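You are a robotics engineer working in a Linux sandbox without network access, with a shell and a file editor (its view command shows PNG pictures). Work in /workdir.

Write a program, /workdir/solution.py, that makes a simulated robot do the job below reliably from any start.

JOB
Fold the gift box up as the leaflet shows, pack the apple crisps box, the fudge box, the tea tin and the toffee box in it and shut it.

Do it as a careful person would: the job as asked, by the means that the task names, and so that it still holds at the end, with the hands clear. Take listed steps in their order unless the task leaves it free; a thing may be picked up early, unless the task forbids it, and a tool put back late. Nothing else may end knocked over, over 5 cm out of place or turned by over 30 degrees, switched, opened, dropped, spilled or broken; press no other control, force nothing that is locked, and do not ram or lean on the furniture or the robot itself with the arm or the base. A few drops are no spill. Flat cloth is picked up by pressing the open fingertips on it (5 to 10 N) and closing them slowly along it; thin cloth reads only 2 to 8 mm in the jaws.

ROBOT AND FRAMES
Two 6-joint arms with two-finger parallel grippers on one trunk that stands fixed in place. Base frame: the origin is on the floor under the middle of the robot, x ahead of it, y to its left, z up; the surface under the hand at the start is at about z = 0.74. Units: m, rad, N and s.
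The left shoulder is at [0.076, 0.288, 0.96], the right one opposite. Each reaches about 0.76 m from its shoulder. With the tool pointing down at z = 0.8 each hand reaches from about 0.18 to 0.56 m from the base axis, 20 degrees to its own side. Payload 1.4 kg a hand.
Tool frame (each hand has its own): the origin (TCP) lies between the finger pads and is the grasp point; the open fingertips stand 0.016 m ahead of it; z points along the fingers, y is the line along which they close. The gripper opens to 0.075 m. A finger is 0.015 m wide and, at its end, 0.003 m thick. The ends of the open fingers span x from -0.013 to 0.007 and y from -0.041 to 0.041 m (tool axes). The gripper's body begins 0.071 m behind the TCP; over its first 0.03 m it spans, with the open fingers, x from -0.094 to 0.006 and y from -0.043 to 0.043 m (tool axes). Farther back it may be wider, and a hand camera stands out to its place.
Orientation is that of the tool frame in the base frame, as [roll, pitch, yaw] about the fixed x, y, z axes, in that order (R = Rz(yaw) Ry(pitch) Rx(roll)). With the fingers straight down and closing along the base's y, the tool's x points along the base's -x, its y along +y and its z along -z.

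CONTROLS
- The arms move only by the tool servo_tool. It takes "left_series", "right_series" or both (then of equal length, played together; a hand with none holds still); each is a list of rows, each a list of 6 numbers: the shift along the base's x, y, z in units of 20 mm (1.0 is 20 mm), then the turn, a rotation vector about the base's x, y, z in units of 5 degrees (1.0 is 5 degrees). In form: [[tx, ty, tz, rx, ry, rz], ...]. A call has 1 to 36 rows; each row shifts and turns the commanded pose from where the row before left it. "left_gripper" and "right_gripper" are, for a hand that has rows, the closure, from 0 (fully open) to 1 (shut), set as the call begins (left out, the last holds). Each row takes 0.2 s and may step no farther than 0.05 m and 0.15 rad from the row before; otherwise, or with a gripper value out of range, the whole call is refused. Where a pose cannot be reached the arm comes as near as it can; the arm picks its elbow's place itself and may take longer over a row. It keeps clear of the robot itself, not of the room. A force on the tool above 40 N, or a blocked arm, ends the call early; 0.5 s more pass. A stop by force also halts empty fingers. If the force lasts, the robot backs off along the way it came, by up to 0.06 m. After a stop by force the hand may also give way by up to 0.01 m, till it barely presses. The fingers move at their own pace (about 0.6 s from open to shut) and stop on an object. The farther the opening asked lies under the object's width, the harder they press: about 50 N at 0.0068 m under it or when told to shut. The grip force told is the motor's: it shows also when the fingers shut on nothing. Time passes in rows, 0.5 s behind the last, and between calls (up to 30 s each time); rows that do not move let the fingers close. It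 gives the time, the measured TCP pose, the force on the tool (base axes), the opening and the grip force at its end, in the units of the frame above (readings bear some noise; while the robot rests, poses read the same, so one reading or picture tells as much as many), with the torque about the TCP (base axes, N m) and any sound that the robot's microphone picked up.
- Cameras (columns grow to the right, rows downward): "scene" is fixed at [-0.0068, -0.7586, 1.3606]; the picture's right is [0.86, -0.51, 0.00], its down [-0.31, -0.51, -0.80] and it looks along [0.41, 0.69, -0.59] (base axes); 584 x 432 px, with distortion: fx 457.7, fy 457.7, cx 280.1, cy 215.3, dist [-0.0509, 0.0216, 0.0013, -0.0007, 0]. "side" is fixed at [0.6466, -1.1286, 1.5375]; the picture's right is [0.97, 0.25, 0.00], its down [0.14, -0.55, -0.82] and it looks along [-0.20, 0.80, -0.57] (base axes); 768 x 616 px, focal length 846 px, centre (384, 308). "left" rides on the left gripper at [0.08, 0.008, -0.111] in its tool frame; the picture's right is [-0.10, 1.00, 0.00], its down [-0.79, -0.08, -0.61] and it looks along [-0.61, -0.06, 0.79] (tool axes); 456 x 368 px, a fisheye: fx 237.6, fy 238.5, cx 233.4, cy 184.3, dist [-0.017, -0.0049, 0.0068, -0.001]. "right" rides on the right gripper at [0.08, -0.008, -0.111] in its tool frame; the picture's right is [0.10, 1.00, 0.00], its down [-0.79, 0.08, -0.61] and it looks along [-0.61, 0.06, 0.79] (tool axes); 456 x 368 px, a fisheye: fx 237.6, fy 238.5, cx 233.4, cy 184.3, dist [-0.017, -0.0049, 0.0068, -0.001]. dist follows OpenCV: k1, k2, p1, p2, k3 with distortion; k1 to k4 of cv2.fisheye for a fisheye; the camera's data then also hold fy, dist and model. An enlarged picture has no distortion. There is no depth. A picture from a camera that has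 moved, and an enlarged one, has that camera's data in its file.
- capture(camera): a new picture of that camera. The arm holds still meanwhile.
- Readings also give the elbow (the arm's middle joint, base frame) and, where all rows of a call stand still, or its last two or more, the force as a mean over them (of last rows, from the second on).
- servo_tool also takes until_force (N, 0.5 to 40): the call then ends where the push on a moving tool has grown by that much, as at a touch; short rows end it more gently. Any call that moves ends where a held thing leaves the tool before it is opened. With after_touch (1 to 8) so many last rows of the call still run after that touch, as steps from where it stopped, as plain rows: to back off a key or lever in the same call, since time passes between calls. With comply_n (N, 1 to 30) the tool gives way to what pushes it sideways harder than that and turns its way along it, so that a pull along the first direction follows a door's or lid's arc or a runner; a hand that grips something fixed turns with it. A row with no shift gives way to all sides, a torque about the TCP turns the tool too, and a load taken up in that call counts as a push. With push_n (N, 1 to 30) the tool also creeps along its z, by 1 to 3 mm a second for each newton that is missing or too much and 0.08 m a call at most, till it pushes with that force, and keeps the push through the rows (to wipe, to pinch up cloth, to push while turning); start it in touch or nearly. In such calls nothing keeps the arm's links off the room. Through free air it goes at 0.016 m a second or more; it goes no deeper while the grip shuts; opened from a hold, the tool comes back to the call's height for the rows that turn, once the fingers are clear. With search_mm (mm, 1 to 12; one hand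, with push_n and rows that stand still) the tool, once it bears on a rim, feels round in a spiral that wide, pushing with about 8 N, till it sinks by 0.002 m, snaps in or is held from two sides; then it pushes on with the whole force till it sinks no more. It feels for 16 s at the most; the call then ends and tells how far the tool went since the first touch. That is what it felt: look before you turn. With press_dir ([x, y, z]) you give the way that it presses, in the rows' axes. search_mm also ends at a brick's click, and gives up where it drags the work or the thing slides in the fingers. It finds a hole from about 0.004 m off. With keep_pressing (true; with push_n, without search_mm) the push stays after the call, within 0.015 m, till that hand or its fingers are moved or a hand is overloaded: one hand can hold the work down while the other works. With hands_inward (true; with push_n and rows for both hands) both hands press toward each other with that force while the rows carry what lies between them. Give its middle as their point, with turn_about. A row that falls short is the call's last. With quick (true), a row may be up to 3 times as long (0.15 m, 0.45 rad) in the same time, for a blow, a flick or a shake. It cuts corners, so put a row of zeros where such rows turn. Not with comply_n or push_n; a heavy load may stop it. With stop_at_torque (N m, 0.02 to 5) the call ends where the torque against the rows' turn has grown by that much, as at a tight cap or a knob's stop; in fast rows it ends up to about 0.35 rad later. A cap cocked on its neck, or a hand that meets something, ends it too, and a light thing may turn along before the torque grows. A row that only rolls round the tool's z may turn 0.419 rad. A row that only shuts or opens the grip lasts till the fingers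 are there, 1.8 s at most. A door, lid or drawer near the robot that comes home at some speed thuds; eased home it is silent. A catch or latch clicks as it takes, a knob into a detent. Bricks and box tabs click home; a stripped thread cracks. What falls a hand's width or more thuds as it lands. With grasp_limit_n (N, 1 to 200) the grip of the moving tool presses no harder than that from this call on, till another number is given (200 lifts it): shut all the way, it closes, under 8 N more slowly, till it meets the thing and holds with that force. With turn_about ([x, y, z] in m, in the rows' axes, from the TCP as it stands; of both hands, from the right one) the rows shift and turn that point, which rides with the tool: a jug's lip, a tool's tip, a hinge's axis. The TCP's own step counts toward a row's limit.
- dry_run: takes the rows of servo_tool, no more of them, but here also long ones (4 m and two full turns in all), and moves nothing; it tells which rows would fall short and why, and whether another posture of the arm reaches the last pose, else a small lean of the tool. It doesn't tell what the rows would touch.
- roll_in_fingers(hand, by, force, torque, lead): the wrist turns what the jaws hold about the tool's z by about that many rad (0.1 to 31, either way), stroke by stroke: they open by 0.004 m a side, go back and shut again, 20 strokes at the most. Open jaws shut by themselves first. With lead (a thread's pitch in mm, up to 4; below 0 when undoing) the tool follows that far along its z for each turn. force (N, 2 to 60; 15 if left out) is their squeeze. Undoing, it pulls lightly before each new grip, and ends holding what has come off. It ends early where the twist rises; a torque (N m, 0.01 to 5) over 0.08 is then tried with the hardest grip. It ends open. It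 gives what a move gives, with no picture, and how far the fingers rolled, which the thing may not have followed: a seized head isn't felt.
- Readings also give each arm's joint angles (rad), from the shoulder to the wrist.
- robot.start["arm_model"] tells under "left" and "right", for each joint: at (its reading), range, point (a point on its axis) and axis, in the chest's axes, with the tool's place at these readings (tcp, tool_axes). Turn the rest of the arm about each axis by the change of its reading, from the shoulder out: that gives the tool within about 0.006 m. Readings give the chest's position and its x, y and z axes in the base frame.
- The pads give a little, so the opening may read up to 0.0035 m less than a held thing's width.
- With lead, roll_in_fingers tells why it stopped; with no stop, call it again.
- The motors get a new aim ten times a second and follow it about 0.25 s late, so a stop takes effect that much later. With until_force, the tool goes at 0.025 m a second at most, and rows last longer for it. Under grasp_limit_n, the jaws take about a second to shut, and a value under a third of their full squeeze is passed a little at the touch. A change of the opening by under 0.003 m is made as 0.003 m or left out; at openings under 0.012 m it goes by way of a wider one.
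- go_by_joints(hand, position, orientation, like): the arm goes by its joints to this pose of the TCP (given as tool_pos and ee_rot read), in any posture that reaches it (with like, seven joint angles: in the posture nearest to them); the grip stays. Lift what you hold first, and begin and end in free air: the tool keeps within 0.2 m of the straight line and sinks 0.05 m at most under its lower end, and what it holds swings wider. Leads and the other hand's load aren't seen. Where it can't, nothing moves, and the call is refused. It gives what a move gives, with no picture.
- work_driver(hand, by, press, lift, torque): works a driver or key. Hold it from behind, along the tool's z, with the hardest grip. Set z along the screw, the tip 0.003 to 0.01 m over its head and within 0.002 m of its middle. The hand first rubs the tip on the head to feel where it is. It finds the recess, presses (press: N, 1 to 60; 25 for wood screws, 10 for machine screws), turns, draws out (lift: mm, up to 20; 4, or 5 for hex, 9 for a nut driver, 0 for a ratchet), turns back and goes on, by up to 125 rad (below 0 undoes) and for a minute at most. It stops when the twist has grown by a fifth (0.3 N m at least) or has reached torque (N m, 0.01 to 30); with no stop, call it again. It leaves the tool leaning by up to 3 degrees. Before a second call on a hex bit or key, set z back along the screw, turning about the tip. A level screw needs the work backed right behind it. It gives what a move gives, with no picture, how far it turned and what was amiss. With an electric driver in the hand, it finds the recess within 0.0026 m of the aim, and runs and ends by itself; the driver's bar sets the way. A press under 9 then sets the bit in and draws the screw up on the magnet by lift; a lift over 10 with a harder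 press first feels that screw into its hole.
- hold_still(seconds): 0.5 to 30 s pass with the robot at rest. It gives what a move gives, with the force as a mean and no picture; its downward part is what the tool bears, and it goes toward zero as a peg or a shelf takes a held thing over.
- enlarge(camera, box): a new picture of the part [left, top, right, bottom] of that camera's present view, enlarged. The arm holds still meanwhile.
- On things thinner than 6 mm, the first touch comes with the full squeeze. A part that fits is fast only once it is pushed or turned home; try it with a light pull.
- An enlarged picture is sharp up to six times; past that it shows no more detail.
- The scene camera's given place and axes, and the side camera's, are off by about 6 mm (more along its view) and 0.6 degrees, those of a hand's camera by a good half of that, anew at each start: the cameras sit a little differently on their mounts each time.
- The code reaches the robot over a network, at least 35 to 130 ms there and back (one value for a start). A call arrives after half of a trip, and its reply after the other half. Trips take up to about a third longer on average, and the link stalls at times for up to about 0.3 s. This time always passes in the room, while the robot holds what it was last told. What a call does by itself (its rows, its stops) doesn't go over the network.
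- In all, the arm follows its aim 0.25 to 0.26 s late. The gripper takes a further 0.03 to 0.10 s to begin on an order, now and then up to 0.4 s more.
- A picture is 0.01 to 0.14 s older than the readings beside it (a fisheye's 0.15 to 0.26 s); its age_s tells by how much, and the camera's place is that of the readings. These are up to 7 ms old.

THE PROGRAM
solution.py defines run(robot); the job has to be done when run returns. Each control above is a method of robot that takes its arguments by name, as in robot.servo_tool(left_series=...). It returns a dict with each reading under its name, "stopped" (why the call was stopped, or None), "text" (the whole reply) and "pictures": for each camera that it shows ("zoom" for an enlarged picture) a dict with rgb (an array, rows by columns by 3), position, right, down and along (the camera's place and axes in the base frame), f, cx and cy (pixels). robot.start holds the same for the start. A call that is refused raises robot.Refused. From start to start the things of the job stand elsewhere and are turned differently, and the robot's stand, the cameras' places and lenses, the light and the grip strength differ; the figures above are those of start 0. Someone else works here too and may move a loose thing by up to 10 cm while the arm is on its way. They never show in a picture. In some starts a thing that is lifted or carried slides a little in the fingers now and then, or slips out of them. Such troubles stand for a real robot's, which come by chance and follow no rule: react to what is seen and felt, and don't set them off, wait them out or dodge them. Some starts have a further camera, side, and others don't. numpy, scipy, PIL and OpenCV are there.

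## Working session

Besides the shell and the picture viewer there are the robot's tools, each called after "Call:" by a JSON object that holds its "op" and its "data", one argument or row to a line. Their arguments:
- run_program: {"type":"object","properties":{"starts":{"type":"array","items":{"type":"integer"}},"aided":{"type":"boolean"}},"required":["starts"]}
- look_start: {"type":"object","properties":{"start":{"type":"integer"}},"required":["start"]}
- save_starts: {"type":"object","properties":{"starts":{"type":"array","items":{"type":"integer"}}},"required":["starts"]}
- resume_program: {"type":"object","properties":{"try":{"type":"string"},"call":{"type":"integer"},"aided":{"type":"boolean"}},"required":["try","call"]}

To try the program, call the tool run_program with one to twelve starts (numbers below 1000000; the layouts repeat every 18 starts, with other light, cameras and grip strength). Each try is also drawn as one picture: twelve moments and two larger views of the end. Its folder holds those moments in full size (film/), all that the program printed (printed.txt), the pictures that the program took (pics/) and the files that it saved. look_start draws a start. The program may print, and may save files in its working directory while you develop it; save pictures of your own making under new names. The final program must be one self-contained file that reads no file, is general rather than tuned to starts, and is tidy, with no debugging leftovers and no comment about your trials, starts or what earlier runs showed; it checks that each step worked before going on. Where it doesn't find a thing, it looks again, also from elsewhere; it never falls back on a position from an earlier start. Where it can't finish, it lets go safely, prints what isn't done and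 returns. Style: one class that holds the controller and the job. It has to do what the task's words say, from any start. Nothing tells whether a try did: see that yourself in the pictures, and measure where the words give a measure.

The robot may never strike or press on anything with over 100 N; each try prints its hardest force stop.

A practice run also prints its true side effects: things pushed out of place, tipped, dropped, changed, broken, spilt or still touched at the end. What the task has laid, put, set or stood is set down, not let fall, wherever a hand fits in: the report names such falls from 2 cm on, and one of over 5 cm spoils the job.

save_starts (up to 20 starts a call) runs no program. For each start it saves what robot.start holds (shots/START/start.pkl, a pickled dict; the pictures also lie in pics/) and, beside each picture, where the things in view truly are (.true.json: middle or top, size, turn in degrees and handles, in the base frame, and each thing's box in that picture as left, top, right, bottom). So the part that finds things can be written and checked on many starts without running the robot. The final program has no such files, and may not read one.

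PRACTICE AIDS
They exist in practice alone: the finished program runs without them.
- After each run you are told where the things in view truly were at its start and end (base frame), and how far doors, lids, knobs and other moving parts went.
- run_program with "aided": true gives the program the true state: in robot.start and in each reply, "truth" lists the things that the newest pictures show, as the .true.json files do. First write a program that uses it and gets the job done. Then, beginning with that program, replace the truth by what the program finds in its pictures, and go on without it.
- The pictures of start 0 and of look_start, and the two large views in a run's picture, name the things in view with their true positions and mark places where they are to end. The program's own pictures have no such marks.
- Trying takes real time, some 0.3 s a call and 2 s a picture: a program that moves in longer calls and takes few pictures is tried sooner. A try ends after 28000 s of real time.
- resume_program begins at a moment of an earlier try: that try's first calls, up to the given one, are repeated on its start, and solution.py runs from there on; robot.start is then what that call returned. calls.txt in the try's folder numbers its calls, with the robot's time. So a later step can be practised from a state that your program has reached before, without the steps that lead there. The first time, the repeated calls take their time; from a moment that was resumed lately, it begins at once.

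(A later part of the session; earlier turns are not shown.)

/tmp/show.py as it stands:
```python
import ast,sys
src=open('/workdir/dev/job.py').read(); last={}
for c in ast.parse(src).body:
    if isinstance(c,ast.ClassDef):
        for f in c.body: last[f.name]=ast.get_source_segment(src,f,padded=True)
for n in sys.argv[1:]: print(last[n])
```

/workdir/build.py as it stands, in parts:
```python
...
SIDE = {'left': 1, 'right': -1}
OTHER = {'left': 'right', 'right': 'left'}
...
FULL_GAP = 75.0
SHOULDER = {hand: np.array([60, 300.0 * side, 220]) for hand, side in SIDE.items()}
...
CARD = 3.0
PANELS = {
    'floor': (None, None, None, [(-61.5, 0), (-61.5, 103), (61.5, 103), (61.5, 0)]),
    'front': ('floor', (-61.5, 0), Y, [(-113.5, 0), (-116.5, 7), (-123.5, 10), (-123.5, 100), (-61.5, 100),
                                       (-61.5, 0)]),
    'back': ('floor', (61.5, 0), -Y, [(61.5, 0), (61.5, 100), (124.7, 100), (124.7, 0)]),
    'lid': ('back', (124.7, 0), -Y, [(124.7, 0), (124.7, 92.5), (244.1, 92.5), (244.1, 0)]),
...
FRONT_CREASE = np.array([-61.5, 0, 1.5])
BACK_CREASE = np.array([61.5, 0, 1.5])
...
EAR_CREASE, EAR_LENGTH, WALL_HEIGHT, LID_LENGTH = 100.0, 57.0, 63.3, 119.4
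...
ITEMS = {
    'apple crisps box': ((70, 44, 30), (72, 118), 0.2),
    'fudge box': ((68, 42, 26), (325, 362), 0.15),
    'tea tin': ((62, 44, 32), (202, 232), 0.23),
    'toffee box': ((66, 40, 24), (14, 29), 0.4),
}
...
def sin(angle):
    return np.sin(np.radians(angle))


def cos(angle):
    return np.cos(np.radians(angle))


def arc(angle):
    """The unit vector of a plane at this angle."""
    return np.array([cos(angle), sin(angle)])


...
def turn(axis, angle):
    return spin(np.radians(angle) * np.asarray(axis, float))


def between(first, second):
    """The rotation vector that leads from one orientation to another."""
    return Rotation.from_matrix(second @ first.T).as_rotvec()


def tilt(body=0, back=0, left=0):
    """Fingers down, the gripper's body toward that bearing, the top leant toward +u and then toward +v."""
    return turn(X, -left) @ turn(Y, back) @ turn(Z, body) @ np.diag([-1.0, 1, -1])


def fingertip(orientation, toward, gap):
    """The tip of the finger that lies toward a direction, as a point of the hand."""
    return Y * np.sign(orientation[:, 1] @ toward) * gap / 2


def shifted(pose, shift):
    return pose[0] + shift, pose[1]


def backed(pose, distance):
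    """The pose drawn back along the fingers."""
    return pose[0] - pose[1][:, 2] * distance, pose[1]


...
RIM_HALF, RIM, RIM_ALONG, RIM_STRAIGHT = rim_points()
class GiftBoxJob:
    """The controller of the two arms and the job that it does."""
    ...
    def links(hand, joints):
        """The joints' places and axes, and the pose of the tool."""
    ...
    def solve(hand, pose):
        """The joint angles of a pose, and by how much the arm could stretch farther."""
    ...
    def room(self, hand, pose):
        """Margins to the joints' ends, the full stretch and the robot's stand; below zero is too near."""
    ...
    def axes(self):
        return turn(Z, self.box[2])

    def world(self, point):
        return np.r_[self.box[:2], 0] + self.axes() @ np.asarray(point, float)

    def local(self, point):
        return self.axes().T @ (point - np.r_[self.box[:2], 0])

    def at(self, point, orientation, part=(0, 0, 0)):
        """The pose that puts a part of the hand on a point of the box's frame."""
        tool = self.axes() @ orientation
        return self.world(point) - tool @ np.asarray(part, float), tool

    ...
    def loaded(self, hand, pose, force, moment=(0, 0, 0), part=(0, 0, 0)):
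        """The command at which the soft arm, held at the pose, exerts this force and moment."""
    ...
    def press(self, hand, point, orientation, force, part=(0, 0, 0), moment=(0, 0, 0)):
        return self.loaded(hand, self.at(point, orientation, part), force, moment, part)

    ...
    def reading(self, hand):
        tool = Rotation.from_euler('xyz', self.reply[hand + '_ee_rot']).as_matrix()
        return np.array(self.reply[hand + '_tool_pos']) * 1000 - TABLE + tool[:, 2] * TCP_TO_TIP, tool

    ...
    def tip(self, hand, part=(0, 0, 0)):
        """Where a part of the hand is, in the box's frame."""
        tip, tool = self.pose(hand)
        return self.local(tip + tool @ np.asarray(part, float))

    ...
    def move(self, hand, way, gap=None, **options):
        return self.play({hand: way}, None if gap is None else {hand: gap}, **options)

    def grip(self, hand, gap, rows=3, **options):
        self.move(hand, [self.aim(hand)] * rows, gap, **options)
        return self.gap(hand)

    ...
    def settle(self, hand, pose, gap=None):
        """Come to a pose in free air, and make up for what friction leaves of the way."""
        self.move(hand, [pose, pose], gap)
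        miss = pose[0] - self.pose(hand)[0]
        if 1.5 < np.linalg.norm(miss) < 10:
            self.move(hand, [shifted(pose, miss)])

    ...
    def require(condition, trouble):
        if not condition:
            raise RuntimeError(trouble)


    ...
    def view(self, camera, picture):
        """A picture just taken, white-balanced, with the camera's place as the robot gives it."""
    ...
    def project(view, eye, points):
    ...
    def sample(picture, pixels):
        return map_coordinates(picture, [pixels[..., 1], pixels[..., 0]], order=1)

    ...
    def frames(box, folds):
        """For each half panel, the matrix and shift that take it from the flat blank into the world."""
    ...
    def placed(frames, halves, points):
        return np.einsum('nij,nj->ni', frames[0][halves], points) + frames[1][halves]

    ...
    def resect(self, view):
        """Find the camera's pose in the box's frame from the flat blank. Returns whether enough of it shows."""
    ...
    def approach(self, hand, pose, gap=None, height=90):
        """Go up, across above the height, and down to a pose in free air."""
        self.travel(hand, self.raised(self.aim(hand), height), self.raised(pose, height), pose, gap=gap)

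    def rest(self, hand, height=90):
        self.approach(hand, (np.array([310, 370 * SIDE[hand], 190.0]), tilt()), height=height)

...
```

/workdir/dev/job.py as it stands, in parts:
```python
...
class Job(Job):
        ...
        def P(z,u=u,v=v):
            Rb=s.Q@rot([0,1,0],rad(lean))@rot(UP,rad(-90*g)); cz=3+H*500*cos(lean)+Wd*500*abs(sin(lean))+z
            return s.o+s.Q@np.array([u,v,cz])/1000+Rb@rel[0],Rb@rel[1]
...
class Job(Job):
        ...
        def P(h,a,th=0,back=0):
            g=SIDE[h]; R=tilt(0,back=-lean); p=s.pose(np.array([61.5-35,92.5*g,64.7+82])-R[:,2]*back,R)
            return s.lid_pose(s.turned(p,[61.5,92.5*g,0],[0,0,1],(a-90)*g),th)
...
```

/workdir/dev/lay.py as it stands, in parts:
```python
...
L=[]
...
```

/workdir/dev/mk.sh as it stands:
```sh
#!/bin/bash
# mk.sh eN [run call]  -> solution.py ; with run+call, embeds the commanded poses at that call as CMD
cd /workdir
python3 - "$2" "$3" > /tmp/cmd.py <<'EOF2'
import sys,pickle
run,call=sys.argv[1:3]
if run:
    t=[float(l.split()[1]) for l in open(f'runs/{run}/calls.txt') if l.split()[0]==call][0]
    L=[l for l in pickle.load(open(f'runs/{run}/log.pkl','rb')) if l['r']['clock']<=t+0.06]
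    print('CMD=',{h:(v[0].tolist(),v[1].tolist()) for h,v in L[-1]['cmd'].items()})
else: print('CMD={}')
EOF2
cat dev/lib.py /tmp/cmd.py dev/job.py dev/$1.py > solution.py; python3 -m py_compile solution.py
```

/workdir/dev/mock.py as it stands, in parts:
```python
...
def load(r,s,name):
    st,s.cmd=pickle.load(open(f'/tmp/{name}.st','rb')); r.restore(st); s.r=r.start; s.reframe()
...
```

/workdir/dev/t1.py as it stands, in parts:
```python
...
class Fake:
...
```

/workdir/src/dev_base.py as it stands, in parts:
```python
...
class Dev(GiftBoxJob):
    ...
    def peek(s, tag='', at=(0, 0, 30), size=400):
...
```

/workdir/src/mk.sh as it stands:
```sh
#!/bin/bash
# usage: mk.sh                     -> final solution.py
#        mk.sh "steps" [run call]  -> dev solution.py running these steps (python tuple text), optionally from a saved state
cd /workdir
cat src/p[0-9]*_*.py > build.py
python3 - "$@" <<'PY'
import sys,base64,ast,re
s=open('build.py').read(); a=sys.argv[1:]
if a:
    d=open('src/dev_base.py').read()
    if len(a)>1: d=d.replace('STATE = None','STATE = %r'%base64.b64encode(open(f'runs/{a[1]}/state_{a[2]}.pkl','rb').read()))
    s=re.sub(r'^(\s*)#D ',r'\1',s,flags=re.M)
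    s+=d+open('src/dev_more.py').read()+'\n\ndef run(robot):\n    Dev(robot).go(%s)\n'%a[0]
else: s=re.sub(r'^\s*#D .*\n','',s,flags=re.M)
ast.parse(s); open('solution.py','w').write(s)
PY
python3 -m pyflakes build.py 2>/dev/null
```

```bash
cd /workdir && for r in 025 029 032; do echo == $r; tail -n 9 runs/${r}_start0/solution.py | sed -n '/def run/,$p' | cut -c1-400; grep -v "^ *$" runs/${r}_start0/printed.txt | cut -c1-150 | head -34; done
```

```text
== 025
def run(robot,cal=CAL0):
    s=Job(robot,cal); s.resume(.385,-.098,7.8); h='right'
    s.pry(h,[-123.5,-45],[-1,0,0],90,42,20,span=67); s.reframe()
    P,R,far=s.pry(h,[-123.5,-45],[-1,0,0],90,0,20,span=65)
    for w in(60,50,40,28,16,4):
        s.play({h:[s.push(h,P,R(-2),[0,0,-8],far(w))]*2},{h:1-(w-8)/75 if w>8 else 1},grasp_limit_n=45); print('open',s.r[h+'_opening'],s.r[h+'_grip_force']); s.look('close',P,0.2)
        if s.r[h+'_opening']*1000>w+3: break
    s.dump()
down r cmd [-167.6  -44.6  -23.6] is [-134.7  -41.6   -3.1] F [-1.9  0.8 22.9]
open 0.0624 19.2
open 0.0576
172.7 pry fw=56 rbe=86 bw=30 lbe=77 | box [0.384, -0.098, 0.741] 8.0 0
175.9 free fw=24 rbe=86 bw=30 lbe=77 | box [0.385, -0.098, 0.742] 8.0 0
down r cmd [-169.4  -44.3  -23.1] is [-137.9  -42.8   -1.6] F [-3.9  0.9 22. ]
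open 0.0572 17.7
open 0.0532 10.1
183.0 close fw=24 rbe=86 bw=30 lbe=77 | box [0.384, -0.098, 0.742] 8.0 0
open 0.0436 5.8
184.1 close fw=32 rbe=86 bw=30 lbe=77 | box [0.387, -0.098, 0.741] 7.0 0
open 0.0336 9.5
185.1 close fw=45 rbe=86 bw=30 lbe=77 | box [0.388, -0.098, 0.741] 7.0 0
open 0.0204 4.8
186.2 close fw=65 rbe=86 bw=30 lbe=77 | box [0.39, -0.097, 0.741] 7.0 0
open 0.0084 3.5
187.3 close fw=78 rbe=86 bw=30 lbe=77 | box [0.39, -0.097, 0.741] 7.0 0
open 0.0024 50.6
188.9 close fw=86 rbe=86 bw=30 lbe=77 | box [0.389, -0.097, 0.741] 6.0 0
== 029
def run(robot,cal=CAL0):
    s=Job(robot,cal); s.resume(.389,-.097,6.4); s.tell('B','right'); s.tell('A','left')
    H=([22,22,4],tilt(-60,12,28)); print(s.dry({'left':s.sweep('left',s.cmd['left'],s.pose(H[0]+90*UP,H[1]))[-30:]+s.line(s.pose(H[0]+90*UP,H[1]),s.pose(*H))})[:400])
    s.hold('left',*H,F=(-3,0,-22)); s.tell('A','left'); s.reframe(); s.dump(); s.overfold('right',-42); s.dump()
B r cmd [-76.  -47.3  -8.9] is [-60.9 -44.8   1.1] F [-1.4  0.1  5.8]
A l cmd [-11.  430.9 174. ] is [-12.  430.8 170.8] F [ 1.1 -0.6  0.3]
every row is in reach
A l cmd [-22.8  88.8 -80. ] is [20.2 28.5  3.3] F [ 2.6  0.1 20.9]
TEXT 198.8 ['right hand out of reach, approached as far as the arm can: row 6 (row 6: the arm would meet the other arm; short by 0.011 m and 0.035 rad
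risen r cmd [-63.2 -44.9   6.4] is [-63.2 -44.9   6.4] F [-3.9 -1.1 -0.1]
198.8 risen fw=82 rbe=86 bw=30 lbe=77 | box [0.389, -0.097, 0.741] 6.0 0
   steer [-41. -42.  41.] [-33.8 -41.4  35. ] lag -9.2 k 0.63 [-4.9 -1.4  1.3]
201.5 fold fw=119 rbe=86 bw=29 lbe=77 | box [0.393, -0.097, 0.741] 8.0 0
   steer [-18. -42.  13.] [-23.5 -40.5  23.5] lag 11.6 k 0.94 [-7.5 -2.  16.4]
   steer [-18. -42.  13.] [-22.6 -40.4  22.1] lag 10.1 k 1.41 [-5.6 -2.3 17.2]
204.6 fold fw=145 rfe=-24 rbe=86 bw=29 lfe=-24 lbe=77 | box [0.393, -0.097, 0.741] 8.0 0
flat r cmd [-47.2 -53.8 -14.9] is [-20.8 -39.8  16.8] F [-5.6 -1.8 22.8]
206.5 flat fw=155 rfe=-54 rbe=86 bw=29 lfe=-54 lbe=77 | box [0.393, -0.097, 0.741] 8.0 0
210.2 free fw=86 rfe=-34 rbe=86 bw=29 lfe=-34 lbe=77 | box [0.393, -0.097, 0.741] 8.0 0
== 032
def run(robot,cal=CAL0):
    s=Job(robot,cal); s.resume(.382,-.044,8); H=([0,-50,4],tilt(0,back=-14,side=-16))
    s.stand_wall('left',29,77); s.unhold('right',*H); s.away('right'); s.look('held'); s.reframe(); s.dump()
302.0 pinched rfe=79 rbe=84 fw=84 bw=28 lfe=70 lbe=85 | box [0.383, -0.044, 0.741] 9.0 0
up l cmd [  1.7 115.1  32.5] is [ 41.  106.6  48. ] F [ 5.4 -2.   3.3]
305.4 up rfe=79 rbe=84 fw=84 bw=49 lfe=70 lbe=86 | box [0.379, -0.045, 0.741] 11.0 0
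up l cmd [-10.6 118.1   8.9] is [ 28.5 103.9  42.3] F [0.8 2.2 8.3]
308.1 up rfe=79 rbe=84 fw=84 bw=66 lfe=70 lbe=88 | box [0.379, -0.045, 0.741] 11.0 0
up l cmd [-20.4 124.5   0.4] is [ 28.4 104.5  42.4] F [-0.2  3.1 12.4]
309.6 down rfe=79 rbe=84 fw=84 bw=66 lfe=70 lbe=89 | box [0.379, -0.045, 0.741] 11.0 0
held l cmd [-28.5 140.9 -13.2] is [ 31.  106.9  42.9] F [-4.   2.4 19.1]
313.0 held rfe=79 rbe=84 fw=84 bw=63 lfe=70 lbe=89 | box [0.379, -0.045, 0.741] 11.0 0
318.7 held rbe=84 fw=84 bw=63 lfe=70 lbe=90 | box [0.378, -0.045, 0.742] 10.0 0
```

```bash
cd /workdir && cat src/p[0-9]*_*.py > build.py && cat > dev/t6.py <<'EOF'
from t1 import *
for k in range(18):
    st=pickle.load(open(f'shots/{k}/start.pkl','rb')); j=GiftBoxJob(Fake(st)); T=np.array(L[k][0])*[1000,1000,1]; j.box=T.copy(); out=[]
    for c in('left','right','scene'):
        v=j.view(c,st['pictures'][c]); j.resect(v); eye=(j.world(v['seen from'][0]),j.axes()@v['seen from'][1])
        for y in(-150,-50,50,150):
            xs=np.arange(T[0]-60,T[0]-330,-2.); P=np.c_[xs,0*xs+y,0*xs]; q=j.project(v,eye,P)
            t=j.sample(v['tint'],q); g=j.sample(np.log(v['colour'][...,1]/v['colour'][...,2]),q); l=j.sample(v['light'],q)
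            red=(t>.25)&(g<.42*t)&(l>30); i=np.where(red[:-3]&red[1:-2]&red[2:-1]&red[3:])[0]
            if len(i) and l[max(i[0]-4,0)]>60: out.append(int(xs[i[0]]-T[0]))
    print(k,T.round(),sorted(out))
EOF
python3 dev/t6.py; sed -n 1,40p dev/gap.py
```

```text
0 [ 342. -112.   16.] [-172, -170, -168]
1 [353. 136. -16.] [-180, -180]
2 [318. -43.  31.] [-166, -148, -144]
3 [ 404. -202.   30.] [-188, -188, -186, -184, -184]
4 [426. -54.  34.] [-178, -168, -166, -158, -158, -158, -156, -156]
5 [304. -66. -29.] []
6 [ 388. -132.   26.] [-174, -172, -172, -170, -170, -168, -168]
7 [268.  26.  11.] []
8 [264. -56.  14.] []
9 [441. -57.  20.] [-192, -174, -174, -170]
10 [ 450. -113.    1.] [-186, -184, -182]
11 [311. -88.  -7.] []
12 [255.  20.  -5.] []
13 [ 403. -163.   21.] [-236, -182]
14 [270.  69. -13.] []
15 [427.  19.  -9.] [-162, -160, -160, -160, -158, -158, -158, -158]
16 [248.  49.  21.] []
17 [305.  53.  -4.] []
NAMES=['fing','fwide','palm','motor','cam','stick','W','J5','J5b','link4','fore']; RAD=np.array([8,8,10,29,17,10,35,42,30,35,35])
def cloud(A,pose,gap=40):
    seg=np.linspace; q,_=A.ik(*pose); P,ax,p,R=A.frames(q); t=lambda v:p+np.array(v)@R.T/1000; y=gap/2
    parts=[t(np.r_[seg([0,y,10],[0,y+12,-60],5),seg([0,-y,10],[0,-y-12,-60],5)]),t(np.r_[seg([-15,y+3,-15],[-80,y+12,-60],5),seg([-15,-y-3,-15],[-80,-y-12,-60],5)]),
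      t([[x,y,-78] for x in(-83,-57,-31,-5) for y in(-32,0,32)]),t(seg([-44,0,-100],[-44,0,-150],3)),t([[80,y,z] for y in(-8,8) for z in(-111,-125)]),t(seg([0,0,-115],[60,0,-120],4)),
      [P[4]],seg(P[4],P[4]-ax[4]*0.06,3)[1:],seg(P[4],P[4]+ax[4]*0.03,2)[1:],seg(P[4],P[3],3)[1:],seg(P[3],P[2],8)[1:]]
    return np.concatenate(parts),np.concatenate([[i]*len(x) for i,x in enumerate(parts)])
def clearance(s,L,R):
    (a,ia),(b,ib)=cloud(s.arm['left'],L),cloud(s.arm['right'],R); d=np.linalg.norm(a[:,None]-b[None],axis=2)*1000-RAD[ia][:,None]-RAD[ib][None]
    i,j=np.unravel_index(d.argmin(),d.shape); return round(d.min()),NAMES[ia[i]],NAMES[ib[j]]
```

```bash
cd /workdir && for r in 056 057; do echo == $r; sed -n '/^def run/,$p' runs/${r}_start0/solution.py | cut -c1-400; grep -v "^ *$" runs/${r}_start0/printed.txt | cut -c1-130 | head -16; done; python3 /tmp/show.py front_ear | cut -c1-330
```

```text
== 056
def run(robot,cal=CAL0):
    s=Job(robot,cal); s.resume(.379,-.044,9); E=lambda:print([s.T[k]['centre'] for k in('right back ear','right front ear')])
    s.tuck_ear('left',55); s.dump(); s.press_ears('left'); E(); s.clamp('right'); s.leave_ears('left'); s.look('alone'); E(); s.reframe(); s.dump()
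    if max(s.T[k]['centre'][2] for k in('right back ear','right front ear'))>0.7725: return
    s.roll('left'); s.dump(); s.home('left'); s.dump()
tamed left 402.0 13
tamed left 405.6 16
408.4 swept rfe=89 rbe=89 lfe=117 fw=82 lbe=89 low=30 | box [0.379, -0.044, 0.742] 9.0 0
tamed left 408.4 19
410.0 130 rfe=89 rbe=89 lfe=133 fw=82 lbe=89 low=30 | box [0.381, -0.044, 0.742] 9.0 0
tamed left 410.0 21
411.9 shut rfe=89 rbe=89 lfe=172 fw=83 lbe=89 low=31 | box [0.391, -0.05, 0.742] 5.0 0
0.0072
tamed left 411.9 19
414.4 free rfe=89 rbe=89 lfe=94 fw=83 low=31 bw=92 | box [0.39, -0.05, 0.741] 5.0 0
tamed left 415.7 14
dragged l cmd [-35.5 123.4  45.2] is [-36.6 124.   46. ] F [-0.3  0.1  1. ]
418.1 dragged rfe=89 rbe=89 lfe=94 lbe=89 low=31 | box [0.39, -0.05, 0.741] 5.0 0
tamed left 418.1 10
A l cmd [-88.  172.7   9. ] is [-80.8 166.6  10.9] F [-0.3 -1.6  1.2]
B l cmd [-12.1 161.6  -2.1] is [ -4.6 155.2   2.3] F [-0.3 -1.6  1.2]
== 057
def run(robot,cal=CAL0):
    s=Job(robot,cal); s.resume(.379,-.044,9); E=lambda:print([s.T[k]['centre'] for k in('right back ear','right front ear')])
    s.tuck_ear('left',55); s.reframe(); s.dump(); s.press_ears('left'); E(); s.clamp('right'); s.leave_ears('left'); s.look('alone'); E(); s.reframe(); s.dump()
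    if max(s.T[k]['centre'][2] for k in('right back ear','right front ear'))>0.7725: return
    s.roll('left'); s.dump(); s.home('left'); s.dump()
408.4 swept rfe=89 rbe=89 lfe=106 lbe=89 low=30 | box [0.379, -0.044, 0.742] 9.0 0
409.5 130 rfe=89 rbe=89 lfe=125 fw=82 lbe=89 low=30 | box [0.381, -0.044, 0.742] 9.0 0
411.0 shut rfe=89 rbe=89 lfe=172 fw=83 lbe=89 low=31 | box [0.383, -0.046, 0.742] 8.0 0
0.0064
413.1 free rfe=89 rbe=89 lfe=91 fw=83 lbe=89 low=31 | box [0.383, -0.046, 0.741] 8.0 0
dragged l cmd [-33.9 107.2  52. ] is [-50.7 103.6  61.5] F [-3.7  0.5  5. ]
416.9 dragged rfe=89 rbe=89 lfe=91 lbe=89 low=31 | box [0.384, -0.046, 0.741] 7.0 0
TEXT 418.7 ['the left forearm leant on something, up to 12 N']
A l cmd [-76.5 140.   23.3] is [-44.7 103.7  61.9] F [-2.1  1.7 11. ]
B l cmd [  0.3 141.2  12.5] is [ 32.7 104.1  60.3] F [-2.1  1.7 11. ]
418.7 pressed rfe=89 rbe=89 lfe=99 lbe=89 low=31 | box [0.384, -0.046, 0.741] 7.0 0
[[0.43, -0.141, 0.771], [0.359, -0.15, 0.775]]
TEXT 420.2 ['the left forearm leant on something, up to 11 N']
TEXT 421.2 ['the left forearm leant on something, up to 11 N']
TEXT 425.6 ['the left forearm leant on something, up to 4 N']
clamp r cmd [ -29.2 -109.5   -4.3] is [   1.5 -100.1   15.4] F [ 1.9 -0.8  6.9]
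    def front_ear(s,h,top=150):
        g=SIDE[h]; P=lambda a,z=38:np.array([-61.5+30*sin(a),g*(100+30*cos(a)),z]); R=lambda a:tilt(g*(90-max(a,6)))
        s.above(h,P(0)-[14,0,0],R(0),grip=0.1); s.via(h,[s.pose(P(0)-[14,0,0],R(0))]*2); s.via(h,[s.pose(P(0)-[d,0,0],R(0)) for d in(12,8,4,0,0,0,0)],grip=1,grasp_limit_n=25)
        s.via(h,[s.pose(P(a),R(a)) for a in range(5,top+1,5)]+[s.pose(P(top),R(top))]*2); s.look('ear')
        s.via(h,[s.pose(P(a),R(a)) for a in range(top,84,-6)]); s.grip(h,0.65,n=2); s.via(h,[s.pose(P(85,90),R(85))],step=0.02); s.look('ear')
```

```bash
cd /workdir && cat > src/p5_walls.py <<'EOF'

    # ---------------------------------------------------------------- holding the box

    def within_reach(self, hand, point, body, back, left=0):
        """The orientation, leant toward the robot by as much as it takes to reach the point."""
        while back > -36 and self.room(hand, self.at(point, tilt(body, back, left)))[12] < 0.05:
            back -= 3
        return tilt(body, back, left)

    def hold(self, hand, point, orientation, force=(0, 0, -15), look=True):
        """Press the shut fingertips on the card."""
        above = np.add(point, Z * 130)
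        self.approach(hand, self.at(above, orientation), FULL_GAP if look else 0)
        if look:
            self.locate(hand)
        pose = self.at(point, orientation)
        way = [self.at(above, orientation), shifted(pose, Z * 10), pose, pose]
        self.move(hand, way + [self.loaded(hand, pose, force)] * 3, 0, squeeze=200)

    def unhold(self, hand):
        pose = self.pose(hand)
        self.move(hand, [pose, pose, shifted(pose, Z * 90)])

    # ---------------------------------------------------------------- back ears and back wall

    def crease_back_ear(self, hand):
        """Lift a flat ear by the friction of one pad on its edge, get under it and lay it right over."""
        side, holder = SIDE[hand], OTHER[hand]
        hinge, out = np.array([87, EAR_CREASE * side, 0]), Y * side
        spot = [85, -50 * side, 4]
        self.hold(holder, spot, self.within_reach(holder, spot, 0, -10, -18 * side), look=False)
        tool = self.within_reach(hand, hinge + out * 40, 0, -8, 9 * side)
        pad = fingertip(tool, out, 45)
        self.approach(hand, self.at(hinge + out * 68 + Z * 110, tool, pad), FULL_GAP)
        self.locate(hand)

        def push(angle, radius, inward=0, onward=0, down=0):
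            along, across = out * cos(angle) + Z * sin(angle), Z * cos(angle) - out * sin(angle)
            return self.press(hand, hinge + radius * along, tool, onward * across - inward * along - Z * down, pad)

        self.move(hand, [shifted(push(0, 68), Z * 12)] * 2, 45, step=25)
        self.move(hand, [push(2, 68)] + [push(0, 68, down=6)] * 2 + [push(0, 58, down=3)] * 2
                  + [push(0, EAR_LENGTH, force, down=3.5) for force in (1.7, 3.3, 5, 5)])
        self.move(hand, [push(angle, EAR_LENGTH, 4, 1.5) for angle in range(0, 57, 4)], step=6)
        #D self.peek('ear up')
        self.move(hand, [push(50, 62), push(30, 77), push(3, 71), push(5, EAR_LENGTH)], step=12)
        way = [push(angle, np.interp(angle, [0, 45], [EAR_LENGTH, 42]), 0, 0.5 + angle / 80)
               for angle in range(10, 161, 6)]
        self.move(hand, way + [push(168, 40, 0, 4)] + [push(171, 40, 0, 7)] * 3, step=10)
        #D self.peek('ear over')
        self.move(hand, [shifted(push(angle, 48), self.axes() @ out * 5) for angle in range(165, 60, -12)]
                  + [push(45, 90), push(60, 125)], step=20)
        self.folds['back ear', side] = 90
        self.unhold(holder)
        self.rest(holder)
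        #D self.peek('ear free')

    def ear_pose(self, hand, wall, lean, aside=0):
        """The jaws round the hand's own back ear, with the back wall at that angle."""
        u, z = 34 * arc(wall) + 35 * arc(wall + 90)
        return self.at(BACK_CREASE + [u, (EAR_CREASE + aside) * SIDE[hand], z], tilt(0, lean))

    def take_ear(self, hand, lean):
        """Pinch the back ear, so that the wall turns as the tool does. Returns whether the ear is in the jaws."""
        self.approach(hand, backed(self.ear_pose(hand, self.folds.get('back', 0), lean), 90), FULL_GAP, height=110)
        self.locate(hand, loose=['back'] if self.folds.get('back') else [])
        wall = self.folds.get('back', 0)
        pose = self.ear_pose(hand, wall, lean)
        self.move(hand, [backed(pose, 35)] * 2, 40, step=25)
        self.settle(hand, pose)
        if 1.3 < self.grip(hand, 0, rows=4, squeeze=200) < 5:
            self.ears[hand] = wall, lean
            return True
        self.move(hand, [pose, pose, backed(pose, 70)], 40)
        return False

    def swing(self, hand, goal, place=None, press=4):
        """Turn the back wall by the pinched ear, and meanwhile slide the box to another place."""
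        (start, lean), origin = self.ears[hand], self.box
        shift = np.zeros(3) if place is None else place - origin
        count = int(max(abs(goal - start) / 4, np.linalg.norm(shift[:2]) / 9, abs(shift[2]) / 2.5)) + 2
        way = []
        for share, force in [(share, min(press, 4)) for share in np.linspace(0, 1, count)] + [(1, press)] * 2:
            wall, self.box = start + (goal - start) * share, origin + shift * share
            pose = self.ear_pose(hand, wall, lean + start - wall)
            moment = (0.25 - force * (BACK_CREASE - self.local(pose[0]))[0] / 1000) * (goal > start and force <= 4)
            way.append(self.loaded(hand, pose, -Z * force, -Y * moment))
        self.require(self.move(hand, way), 'the back wall did not turn')
        self.ears[hand], self.folds['back'] = (goal, lean + start - goal), goal
        self.require(self.gap(hand) > 1.3, 'the back ear slipped out of the fingers')

    def leave_ear(self, hand):
        pose = self.ear_pose(hand, *self.ears.pop(hand))
        self.move(hand, [pose, pose], step=20)
        self.grip(hand, 30, rows=1)
        self.move(hand, [shifted(backed(pose, 45), Z * 10), shifted(backed(pose, 55), Z * 50)], step=20)

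    def ear_lean(self, hand):
        """The farthest lean toward the lid at which the hand can take its ear, clear of the wing."""
        wall = self.folds.get('back', 0)
        lean = min(24, 42 - 0.85 * wall)
        while lean > -30 and self.room(hand, self.ear_pose(hand, wall, lean)).min() < 0.02:
            lean -= 3
        return lean

    def stand_back_ear(self, hand):
        for _ in range(3):
            self.crease_back_ear(hand)
            if self.take_ear(hand, min(-8, self.ear_lean(hand))):
                return
        raise RuntimeError('a back ear could not be lifted')

    def back_ears(self):
        """Stand both back ears up, and by the first of them pull the blank straight in front of the robot."""
        def strain(hand):
            return max(np.linalg.norm((self.world([87, v * SIDE[hand], 0]) - SHOULDER[who])[:2])
                       for who, v in ((hand, 150), (OTHER[hand], -50)))

        first = min(SIDE, key=strain)
        self.stand_back_ear(first)
        self.swing(first, 0, np.array([self.first_place[0] - 15, 0, 0]), press=1)
        self.leave_ear(first)
        self.locate(first)
        self.rest(first)
        self.stand_back_ear(OTHER[first])
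        self.leave_ear(OTHER[first])

    def raise_wall(self, hand, goal, place, press=4):
        """Bring the back wall up by its ears, hand over hand. Returns the hand that holds it."""
        while True:
            lean = self.ear_lean(hand)
            self.require(self.take_ear(hand, lean) or self.take_ear(hand, lean), 'a back ear was missed')
            if OTHER[hand] in self.ears:
                self.leave_ear(OTHER[hand])
            wall = min(goal, self.folds.get('back', 0) + lean + 44)
            self.swing(hand, wall, place, press if wall == goal else 4)
            #D self.peek('stroke')
            if wall == goal:
                return hand
            hand = OTHER[hand]

    def back_wall(self):
        """Crease the back wall. As the lid rises it clears the leaflet, and the box moves out from the robot."""
        x = self.first_place[0]
        hand = self.raise_wall('left', 97, np.array([max(min(x + 125, 400), x - 10), 0, 0]))
        self.rest(OTHER[hand], height=130)
        self.swing(hand, 55)
        self.leave_ear(hand)
        self.folds['back'] = 45
        self.locate(hand, loose=['back'])
        self.rest(hand, height=130)
        self.require(self.folds['back'] > 30, 'the back wall did not stay up')

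    # ---------------------------------------------------------------- front wall and front ears

    def straddle(self, span):
        """Stand the right hand's open fingers on either side of the flat front wall and clamp it edgewise."""
        def pose(angle, on_far, on_near, gap=span - 2):
            tool = turn(Y, angle) @ tilt(90)
            moment = np.cross(turn(Y, angle) @ X * -gap / 1000, -Z * on_near)
            return self.press('right', [span - 123.5, -50, CARD], tool, -Z * (on_far + on_near),
                              fingertip(tool, X, gap), moment)

        self.approach('right', shifted(pose(-2.3, 0, 0, FULL_GAP), Z * 110), FULL_GAP, height=110)
        self.locate('right')
        self.settle('right', shifted(pose(-2.3, 0, 0, FULL_GAP), Z * 8))
        self.move('right', [pose(-2.3, 13 * share, 12 * share, FULL_GAP) for share in (0.2, 0.5, 1, 1)])
        self.move('right', [pose(-2.3, 13, 12)] * 3, 0, squeeze=20)
        return pose

    def front_wall(self):
        """Pry the front wall off the table, pinch it upright and lay it over so that it will stand."""
        for _ in range(4):
            pose = self.straddle(67)
            self.move('right', [pose(angle, 21, -1) for angle in np.linspace(-2, 42, 12)])
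            #D self.peek('pried')
            self.grip('right', FULL_GAP, rows=1)
            self.move('right', [shifted(pose(42, 0, 0, FULL_GAP), Z * lift) for lift in (2, 45)], step=20)
            self.folds['front'] = 22
            pose = self.straddle(65)
            for gap in (60, 50, 40, 28, 16, 4):
                self.move('right', [pose(-2, 8, 0, gap)] * 2, max(gap - 8, 0), squeeze=45)
            #D self.peek('pinched')
            if 1.3 < self.gap('right') < 5:
                break
            self.unhold('right')
            self.folds['front'] = 10
        else:
            raise RuntimeError('the front wall could not be lifted')
        self.folds['front'] = 86
        self.box[:2] += self.axes()[:2, 0] * (self.tip('right') - FRONT_CREASE)[0]
        self.hold('left', [22, 22, 4], tilt(-60, 12, 28), (-3, 0, -22))
        self.overfold()
        self.unhold('left')
        self.rest('left')

    def overfold(self):
        hinge, tool = FRONT_CREASE - Y * 50, tilt(95, -10, -15)
        pad = fingertip(tool, -X, 28)

        def push(angle, force):
            along, onward = Z * sin(angle) - X * cos(angle), Z * cos(angle) + X * sin(angle)
            return self.press('right', hinge + 45 * along - 2 * onward, tool, force * onward, pad)

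        self.move('right', [self.press('right', hinge + 45 * share * (Z * sin(80) - X * cos(80)) - 2 * X,
                                       tilt(90 + 5 * share, -10 * share, -15 * share), 4 * X, pad)
                            for share in np.linspace(0.1, 1, 5)], 28, step=12)
        self.move('right', [push(angle, np.interp(angle, [120, 136, 168], [4.5, 5, 9])) for angle in range(88, 169, 8)]
                  + [push(176, 12)] + [push(176, 16)] * 3)
        #D self.peek('overfolded')
        self.move('right', [push(angle, max(0, angle - 95) / 7) for angle in range(170, 79, -10)]
                  + [self.at(hinge + shift, tool, pad) for shift in ([-18, 0, 50], [-22, 0, 90])], step=20)
        self.folds.update({('front ear', side): -34 for side in (1, -1)})
        self.rest('right')
        #D self.peek('front wall')

    def tuck_front_ear(self, hand):
        """Sweep the ear round with one finger and squeeze it on to the front wall."""
        side, holder = SIDE[hand], OTHER[hand]
        tool = tilt(-90 * side, 0, 22 * side)

        def push(angle, gap, force=1):
            point = [-65 + 38 * sin(angle) - 4 * max(0, cos(angle)), side * (EAR_CREASE + 38 * cos(angle)), 46]
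            onward = X * cos(angle) - Y * side * sin(angle)
            return self.press(hand, point, tool, force * (angle < 125) * onward, fingertip(tool, X, gap) - 9 * X)

        spot = [10, -50 * side, 4]
        self.hold(holder, spot, self.within_reach(holder, spot, 0, -8, -22 * side))
        for _ in range(3):
            self.approach(hand, shifted(push(-55, 45, 0), Z * 80), FULL_GAP)
            self.locate(hand, loose=['front', ('front ear', side)])
            self.move(hand, [shifted(push(-55, 45, 0), Z * 40)] * 2, 45, step=25)
            self.move(hand, [push(-55, 45, 0)] * 2 + [push(angle, 45) for angle in range(-45, 106, 10)])
            self.move(hand, [push(120, 34), push(130, 34)], 34)
            self.move(hand, [push(150, 18), push(178, 3), push(178, 3)], 0, squeeze=200)
            doubled = 4.2 < self.gap(hand) < 12
            #D self.peek('tucked')
            self.move(hand, [shifted(push(130, 34, 0), Z * lift) for lift in (0, 20, 50)], 34)
            if doubled:
                break
        self.require(doubled, 'a front ear could not be folded in')
        self.folds['front ear', side] = 91
        self.rest(hand)
        self.unhold(holder)
        self.rest(holder)
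        #D self.peek('ear free')

    def front_ears(self):
        for hand in SIDE:
            self.tuck_front_ear(hand)
EOF
cat > dev/kin.py <<'EOF'
"""kinematic dry run: no contact, no vision. usage: kin.py layout step..."""
import sys,pickle,re,traceback; sys.path[:0]=['/workdir','/workdir/dev']
import numpy as np
from build import *
from lay import L
NAMES=['fing','fwide','palm','motor','cam','stick','W','J5','J5b','link4','fore']; RAD=np.array([8,8,10,29,17,10,35,42,30,35,35])
def cloud(h,pose,gap):
    seg=np.linspace; P,ax,(p,R)=GiftBoxJob.links(h,GiftBoxJob.solve(h,pose)[0]); t=lambda v:p+(np.array(v)-[0,0,16])@R.T; y=gap/2
    parts=[t(np.r_[seg([0,y,10],[0,y+12,-60],5),seg([0,-y,10],[0,-y-12,-60],5)]),t(np.r_[seg([-15,y+3,-15],[-80,y+12,-60],5),seg([-15,-y-3,-15],[-80,-y-12,-60],5)]),
      t([[x,y,-78] for x in(-83,-57,-31,-5) for y in(-32,0,32)]),t(seg([-44,0,-100],[-44,0,-150],3)),t([[80,y,z] for y in(-8,8) for z in(-111,-125)]),t(seg([0,0,-115],[60,0,-120],4)),
      [P[4]],seg(P[4],P[4]-ax[4]*60,3)[1:],seg(P[4],P[4]+ax[4]*30,2)[1:],seg(P[4],P[3],3)[1:],seg(P[3],P[2],8)[1:]]
    return np.concatenate(parts),np.concatenate([[i]*len(x) for i,x in enumerate(parts)])
class R:
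    class Refused(Exception): pass
    def __init__(s,k):
        s.start=pickle.load(open(f'/workdir/shots/{k}/start.pkl','rb')); s.r={a:b for a,b in s.start.items() if a!='pictures'}; s.t=0; s.n=0
    def servo_tool(s,**k):
        s.n+=1; j=s.job; n=max(len(k.get(h+'_series',[])) for h in SIDE); s.t+=n*.2+.5; worst=(999,); hit=(999,); low=0
        for h in SIDE:
            if h+'_gripper' in k: s.r[h+'_opening']=max((1-k[h+'_gripper'])*.075,s.card(h)/1000)
        where=' '.join(f.name+':%d'%f.lineno for f in traceback.extract_stack() if 'build' in f.filename and f.name not in('play','move','travel','grip'))
        for i in range(n):
            for h in SIDE:
                if h+'_series' in k:
                    row=np.array(k[h+'_series'][i])
                    if np.linalg.norm(row[:3])*20>50 or np.radians(np.linalg.norm(row[3:])*5)>.15: print('ROW TOO LONG',where,row.round(1))
                    s.r[h+'_tool_pos']=np.array(s.r[h+'_tool_pos'])+row[:3]*.02; s.r[h+'_ee_rot']=(Rotation.from_rotvec(np.radians(row[3:]*5))*Rotation.from_euler('xyz',s.r[h+'_ee_rot'])).as_euler('xyz')
            j.reply=s.r; C={h:cloud(h,j.reading(h),s.r[h+'_opening']*1000) for h in SIDE}
            (a,ia),(b,ib)=C.values(); d=np.linalg.norm(a[:,None]-b[None],axis=2)-RAD[ia][:,None]-RAD[ib][None]; x,y=np.unravel_index(d.argmin(),d.shape); worst=min(worst,(round(d.min()),NAMES[ia[x]],NAMES[ib[y]],i))
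            if j.folds.get('back',0)>15:
                pts=j.placed(j.frames(j.box,j.folds),RIM_HALF,RIM); sel=np.isin(RIM_HALF%len(PANELS),[3,4,5]); pts=pts[sel]
                for h in SIDE:
                    if h+'_series' in k:
                        a,ia=C[h]; d=np.linalg.norm(a[:,None]-pts[None],axis=2).min(1)-RAD[ia]; hit=min(hit,(round(d.min()),h,NAMES[ia[d.argmin()]],i))
            low=min([low]+[j.room(h,j.reading(h)).min() for h in SIDE])
        if worst[0]<s.lim: print('  arms',worst,where)
        if hit[0]<3: print('  lid',hit,where)
        if low<-.035: print('  room %.2f'%low,where)
        if j.leant[0]>s.lean: print('  leant %.0f'%j.leant[0],j.leant[1],where)
        j.leant=(0,''); return dict(s.r,stopped=None,text='click')
    def card(s,h):
        st=[f.name for f in traceback.extract_stack()]
        return 7 if 'tuck_front_ear' in st else 9 if 'latch' in st else 43 if 'pick' in st else 2.3
    def go_by_joints(s,**k): return dict(s.r,stopped=None,text='')
    lim=45; lean=7
class K(GiftBoxJob):
    leant=(0,'')
    def locate(s,*a,**k): s.robot.t+=.5
    def look(s,c): return None
    def sight(s,n,v): return .02
    def reachable(s,h,p):
        q=super().reachable(h,p); s.leant=max(s.leant,(np.degrees(np.linalg.norm(between(p[1],q[1]))),h)); return q
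def job(k):
    r=R(k); j=r.job=K(r); j.box=np.array(L[k][0])*[1000,1000,1]; j.first_place=j.box.copy(); j.items={n:np.array(t)*[1000,1000,1] for n,t in zip(ITEMS,L[k][1])}
    for h in SIDE: j.rest(h)
    return j
if __name__=='__main__':
    show=sys.argv[2].split(',')
    for k in map(int,sys.argv[1].split(',')):
        j=job(k); print('#### start',k,j.box)
        for st in ['clear_table','back_ears','back_wall','front_wall','front_ears','prepare_sides','roll_sides','pack_items','shut_lid']:
            j.robot.lim,j.robot.lean=(45,7) if st in show else (-99,999)
            getattr(j,st)()
            if st in show: print('==',st,j.robot.n,'t=%.0f'%j.robot.t,j.box.round())
            if st==show[-1]: break
EOF
src/mk.sh "'survey'"; python3 dev/kin.py 3,16,10 back_ears,back_wall,front_wall,front_ears 2>&1 | cut -c1-150 | head -70
```

```text
#### start 3 [ 404. -202.   30.]
== back_ears 82 t=205 [389.   0.   0.]
  leant 12 left back_wall:935 raise_wall:922 take_ear:855 approach:641
  lid (-37, 'left', 'J5', 4) back_wall:937 swing:878
== back_wall 109 t=256 [400.   0.   0.]
  arms (-40, 'fing', 'J5', 11) front_wall:982 hold:803 approach:641
  arms (-13, 'palm', 'J5', 4) front_wall:982 hold:808
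  arms (-9, 'fore', 'J5', 4) front_wall:983 overfold:995
  arms (28, 'palm', 'fwide', 11) front_wall:983 overfold:998
  arms (28, 'palm', 'fwide', 1) front_wall:983 overfold:1001
== front_wall 134 t=317 [390.   0.   0.]
== front_ears 156 t=384 [390.   0.   0.]
#### start 16 [248.  49.  21.]
  leant 11 left back_ears:910 stand_back_ear:898 crease_back_ear:821 hold:808
  arms (23, 'J5', 'J5', 29) back_ears:910 stand_back_ear:898 crease_back_ear:839
  arms (27, 'J5', 'J5', 0) back_ears:910 stand_back_ear:898 crease_back_ear:841
  leant 14 right back_ears:915 stand_back_ear:898 crease_back_ear:821 hold:808
== back_ears 83 t=193 [233.   0.   0.]
  lid (-37, 'left', 'J5', 4) back_wall:937 swing:878
== back_wall 110 t=244 [373.   0.   0.]
  leant 7 right front_wall:970 straddle:954 approach:641
  arms (-37, 'fing', 'J5', 11) front_wall:982 hold:803 approach:641
  arms (-11, 'palm', 'J5', 4) front_wall:982 hold:808
  arms (-7, 'fore', 'J5', 3) front_wall:983 overfold:995
  arms (27, 'palm', 'fwide', 10) front_wall:983 overfold:998
  arms (26, 'palm', 'fwide', 1) front_wall:983 overfold:1001
== front_wall 135 t=306 [364.   0.   0.]
  leant 8 left front_ears:1040 tuck_front_ear:1020 approach:641
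  leant 8 left front_ears:1040 tuck_front_ear:1022
  leant 8 left front_ears:1040 tuck_front_ear:1023
  leant 8 right front_ears:1040 tuck_front_ear:1020 approach:641
  leant 8 right front_ears:1040 tuck_front_ear:1022
  leant 8 right front_ears:1040 tuck_front_ear:1023
== front_ears 157 t=373 [364.   0.   0.]
#### start 10 [ 450. -113.    1.]
  leant 11 left back_ears:910 stand_back_ear:898 crease_back_ear:839
  leant 11 left back_ears:910 stand_back_ear:898 crease_back_ear:841
== back_ears 83 t=216 [435.   0.   0.]
  lid (-37, 'right', 'J5', 5) back_wall:937 swing:878
  leant 15 right back_wall:938 leave_ear:886
== back_wall 118 t=278 [440.   0.   0.]
  leant 43 right front_wall:965
  leant 47 right front_wall:968
  arms (-41, 'fing', 'J5', 12) front_wall:982 hold:803 approach:641
  arms (-15, 'palm', 'J5', 4) front_wall:982 hold:808
  lid (-1, 'left', 'J5', 17) front_wall:982 hold:808
  arms (-8, 'fore', 'J5', 4) front_wall:983 overfold:995
  arms (31, 'palm', 'fwide', 11) front_wall:983 overfold:998
  arms (31, 'palm', 'fwide', 1) front_wall:983 overfold:1001
  lid (-1, 'left', 'J5', 0) front_wall:984 unhold:812
== front_wall 143 t=342 [429.   0.   0.]
== front_ears 165 t=410 [429.   0.   0.]
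```

```bash
cd /workdir && cat > dev/o1.py <<'EOF'
from kin import *
from scipy.optimize import minimize
j=job(0); j.folds={'back':44,('back ear',1):90,('back ear',-1):90}
def pry(v):
    tool=turn(Y,42)@tilt(90); p=j.at([-56.5,v,3],tool,fingertip(tool,X,65)); return j.room('right',p).min()
for x in(375,400,430):
    for yaw in (0,10):
        row=[]
        for y in(0,-30,-60,-90): j.box=np.array([x,y,yaw]); row.append(round(pry(-45),2))
        print(x,yaw,row)
def cl(a,b):
    (a,ia),(b,ib)=a,b; return (np.linalg.norm(a[:,None]-b[None],axis=2)-RAD[ia][:,None]-RAD[ib][None]).min()
def score(z,show=False):
    au,av,ab,ak,al,bb,bk,bl,bv=z; out=[]
    for box in((375,-20,0),(400,-40,0),(430,-70,0)):
        j.box=np.array(box,float); A=j.at([au,av,4],tilt(ab,ak,al)); ra=j.room('left',A).min(); Ac=j.loaded('left',A,(-3,0,-22))
        hinge=FRONT_CREASE+Y*bv; tool=tilt(bb,bk,bl); pad=fingertip(tool,-X,28); c=[];c2=[]
        t0=tilt(90,-2,bl); Bs=[(j.at(hinge,t0),(0,0,-8),0*X)]
        for a,f in((80,4),(120,4.5),(150,7),(176,16)):
            al_,on=Z*sin(a)-X*cos(a),Z*cos(a)+X*sin(a); Bs.append((j.at(hinge+45*al_,tool,pad),f*on,pad))
        CA,CAc=cloud('left',A,0),cloud('left',Ac,0)
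        for B,F,p in Bs: c.append(cl(CA,cloud('right',B,28))); c2.append(cl(CAc,cloud('right',j.loaded('right',B,F,part=p),28)))
        pts=j.placed(j.frames(j.box,j.folds),RIM_HALF,RIM); pts=pts[pts[:,2]>12]
        lid=(np.linalg.norm(CA[0][:,None]-pts[None],axis=2).min(1)-RAD[CA[1]]).min()
        # height of A's cloud above the plane of the back wall
        loc=np.array([j.local(q) for q in CA[0]])-BACK_CREASE; lid=min(lid,(loc@[-sin(44),0,cos(44)]-RAD[CA[1]]).min()+8)
        rb=min(j.room('right',B).min() for B,_,_ in Bs)
        if show: print(box,np.round(c),np.round(c2),'lid %.0f room %.2f %.2f'%(lid,ra,rb))
        out.append(min(min(c)+10,min(c2),lid+30,50+ra*200,50+rb*200))
    return -min(out)+max(0,av-bv-70)*2
z0=np.array([22,22,-60,12,28,95,-10,-15,-45.]); score(z0,1)
lo=np.array([15,0,-140,-20,5,80,-25,-30,-65.]); hi=np.array([45,35,40,25,55,115,-5,-10,-35.]); rng=np.random.default_rng(0); best=(score(z0),z0)
for it in range(900):
    z=np.clip(best[1]+rng.normal(size=9)*(hi-lo)*(.3 if it<250 else .1 if it<600 else .04)*(rng.random(9)<.5),lo,hi); s_=score(z)
    if s_<best[0]: best=(s_,z)
print(best[0],best[1].round()); score(best[1],1)
EOF
timeout 500 python3 dev/o1.py
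```

```text
375 0 [np.float64(-0.1), np.float64(-0.02), np.float64(0.04), np.float64(0.08)]
375 10 [np.float64(-0.19), np.float64(-0.1), np.float64(-0.03), np.float64(0.02)]
400 0 [np.float64(-0.26), np.float64(-0.14), np.float64(-0.07), np.float64(-0.02)]
400 10 [np.float64(-0.41), np.float64(-0.23), np.float64(-0.14), np.float64(-0.07)]
430 0 [np.float64(-0.46), np.float64(-0.45), np.float64(-0.24), np.float64(-0.16)]
430 10 [np.float64(-0.51), np.float64(-0.52), np.float64(-0.33), np.float64(-0.22)]
(375, -20, 0) [45. 62. 40. 21. 13.] [50. 48. 38. 32. 31.] lid 20 room 0.45 0.28
(400, -40, 0) [45. 62. 40. 21. 13.] [49. 53. 42. 38. 36.] lid 20 room 0.24 0.45
(430, -70, 0) [45. 64. 40. 21. 13.] [53. 54. 42. 40. 39.] lid 20 room -0.03 0.65
-60.58185139230914 [ 15.   0. -60.   8.  35. 114. -18. -30. -65.]
(375, -20, 0) [55. 84. 62. 54. 51.] [72. 64. 61. 64. 83.] lid 31 room 0.63 0.06
(400, -40, 0) [55. 84. 62. 54. 51.] [76. 70. 65. 67. 84.] lid 31 room 0.42 0.22
(430, -70, 0) [55. 84. 62. 54. 51.] [81. 82. 74. 68. 86.] lid 31 room 0.15 0.42
```

```bash
cd /workdir && cat > dev/o2.py <<'EOF'
from kin import *
j=job(0)
def pry(v,a=42):
    tool=turn(Y,a)@tilt(90); p=j.at([-56.5,v,3],tool,fingertip(tool,X,65)); r=j.room('right',p); return '%5.2f(%d)'%(r.min(),r.argmin())
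def hold():
    return '%5.2f'%j.room('left',j.at([15,0,4],tilt(-60,8,35))).min()
for x in(375,400,440):
    for yaw in (0,-10,-20,-30):
        row=[]
        for y in(0,-30,-60,-90,-120): j.box=np.array([x,y,yaw]); row.append(pry(-60)+'/'+hold())
        print(x,yaw,*row)
EOF
python3 dev/o2.py
```

```text
375 0 -0.05(9)/ 0.70  0.01(9)/ 0.61  0.06(9)/ 0.50  0.10(9)/ 0.39  0.13(9)/ 0.27
375 -10  0.07(9)/ 0.54  0.12(9)/ 0.44  0.15(9)/ 0.34  0.18(9)/ 0.23  0.19(9)/ 0.11
375 -20  0.22(9)/ 0.38  0.25(9)/ 0.29  0.27(9)/ 0.18  0.28(9)/ 0.07  0.28(9)/-0.05
375 -30  0.36(22)/ 0.24  0.36(22)/ 0.14  0.36(22)/ 0.03  0.36(22)/-0.08  0.36(22)/-0.21
400 0 -0.19(9)/ 0.54 -0.10(9)/ 0.46 -0.04(9)/ 0.36  0.00(9)/ 0.25  0.04(9)/ 0.14
400 -10 -0.06(9)/ 0.38  0.01(9)/ 0.30  0.05(9)/ 0.20  0.08(9)/ 0.09  0.11(9)/-0.02
400 -20  0.10(9)/ 0.23  0.14(9)/ 0.14  0.17(9)/ 0.04  0.19(9)/-0.07  0.20(9)/-0.18
400 -30  0.28(9)/ 0.09  0.30(9)/-0.01  0.31(9)/-0.11  0.31(9)/-0.22  0.31(9)/-0.34
440 0 -0.47(9)/ 0.30 -0.49(9)/ 0.22 -0.27(9)/ 0.13 -0.19(9)/ 0.03 -0.14(9)/-0.08
440 -10 -0.42(9)/ 0.14 -0.25(9)/ 0.06 -0.15(9)/-0.03 -0.10(9)/-0.13 -0.06(9)/-0.24
440 -20 -0.17(9)/-0.01 -0.07(9)/-0.10 -0.02(9)/-0.19  0.01(9)/-0.29  0.03(9)/-0.40
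440 -30  0.06(9)/-0.15  0.11(9)/-0.24  0.13(9)/-0.34  0.15(9)/-0.44  0.15(9)/-0.55
```

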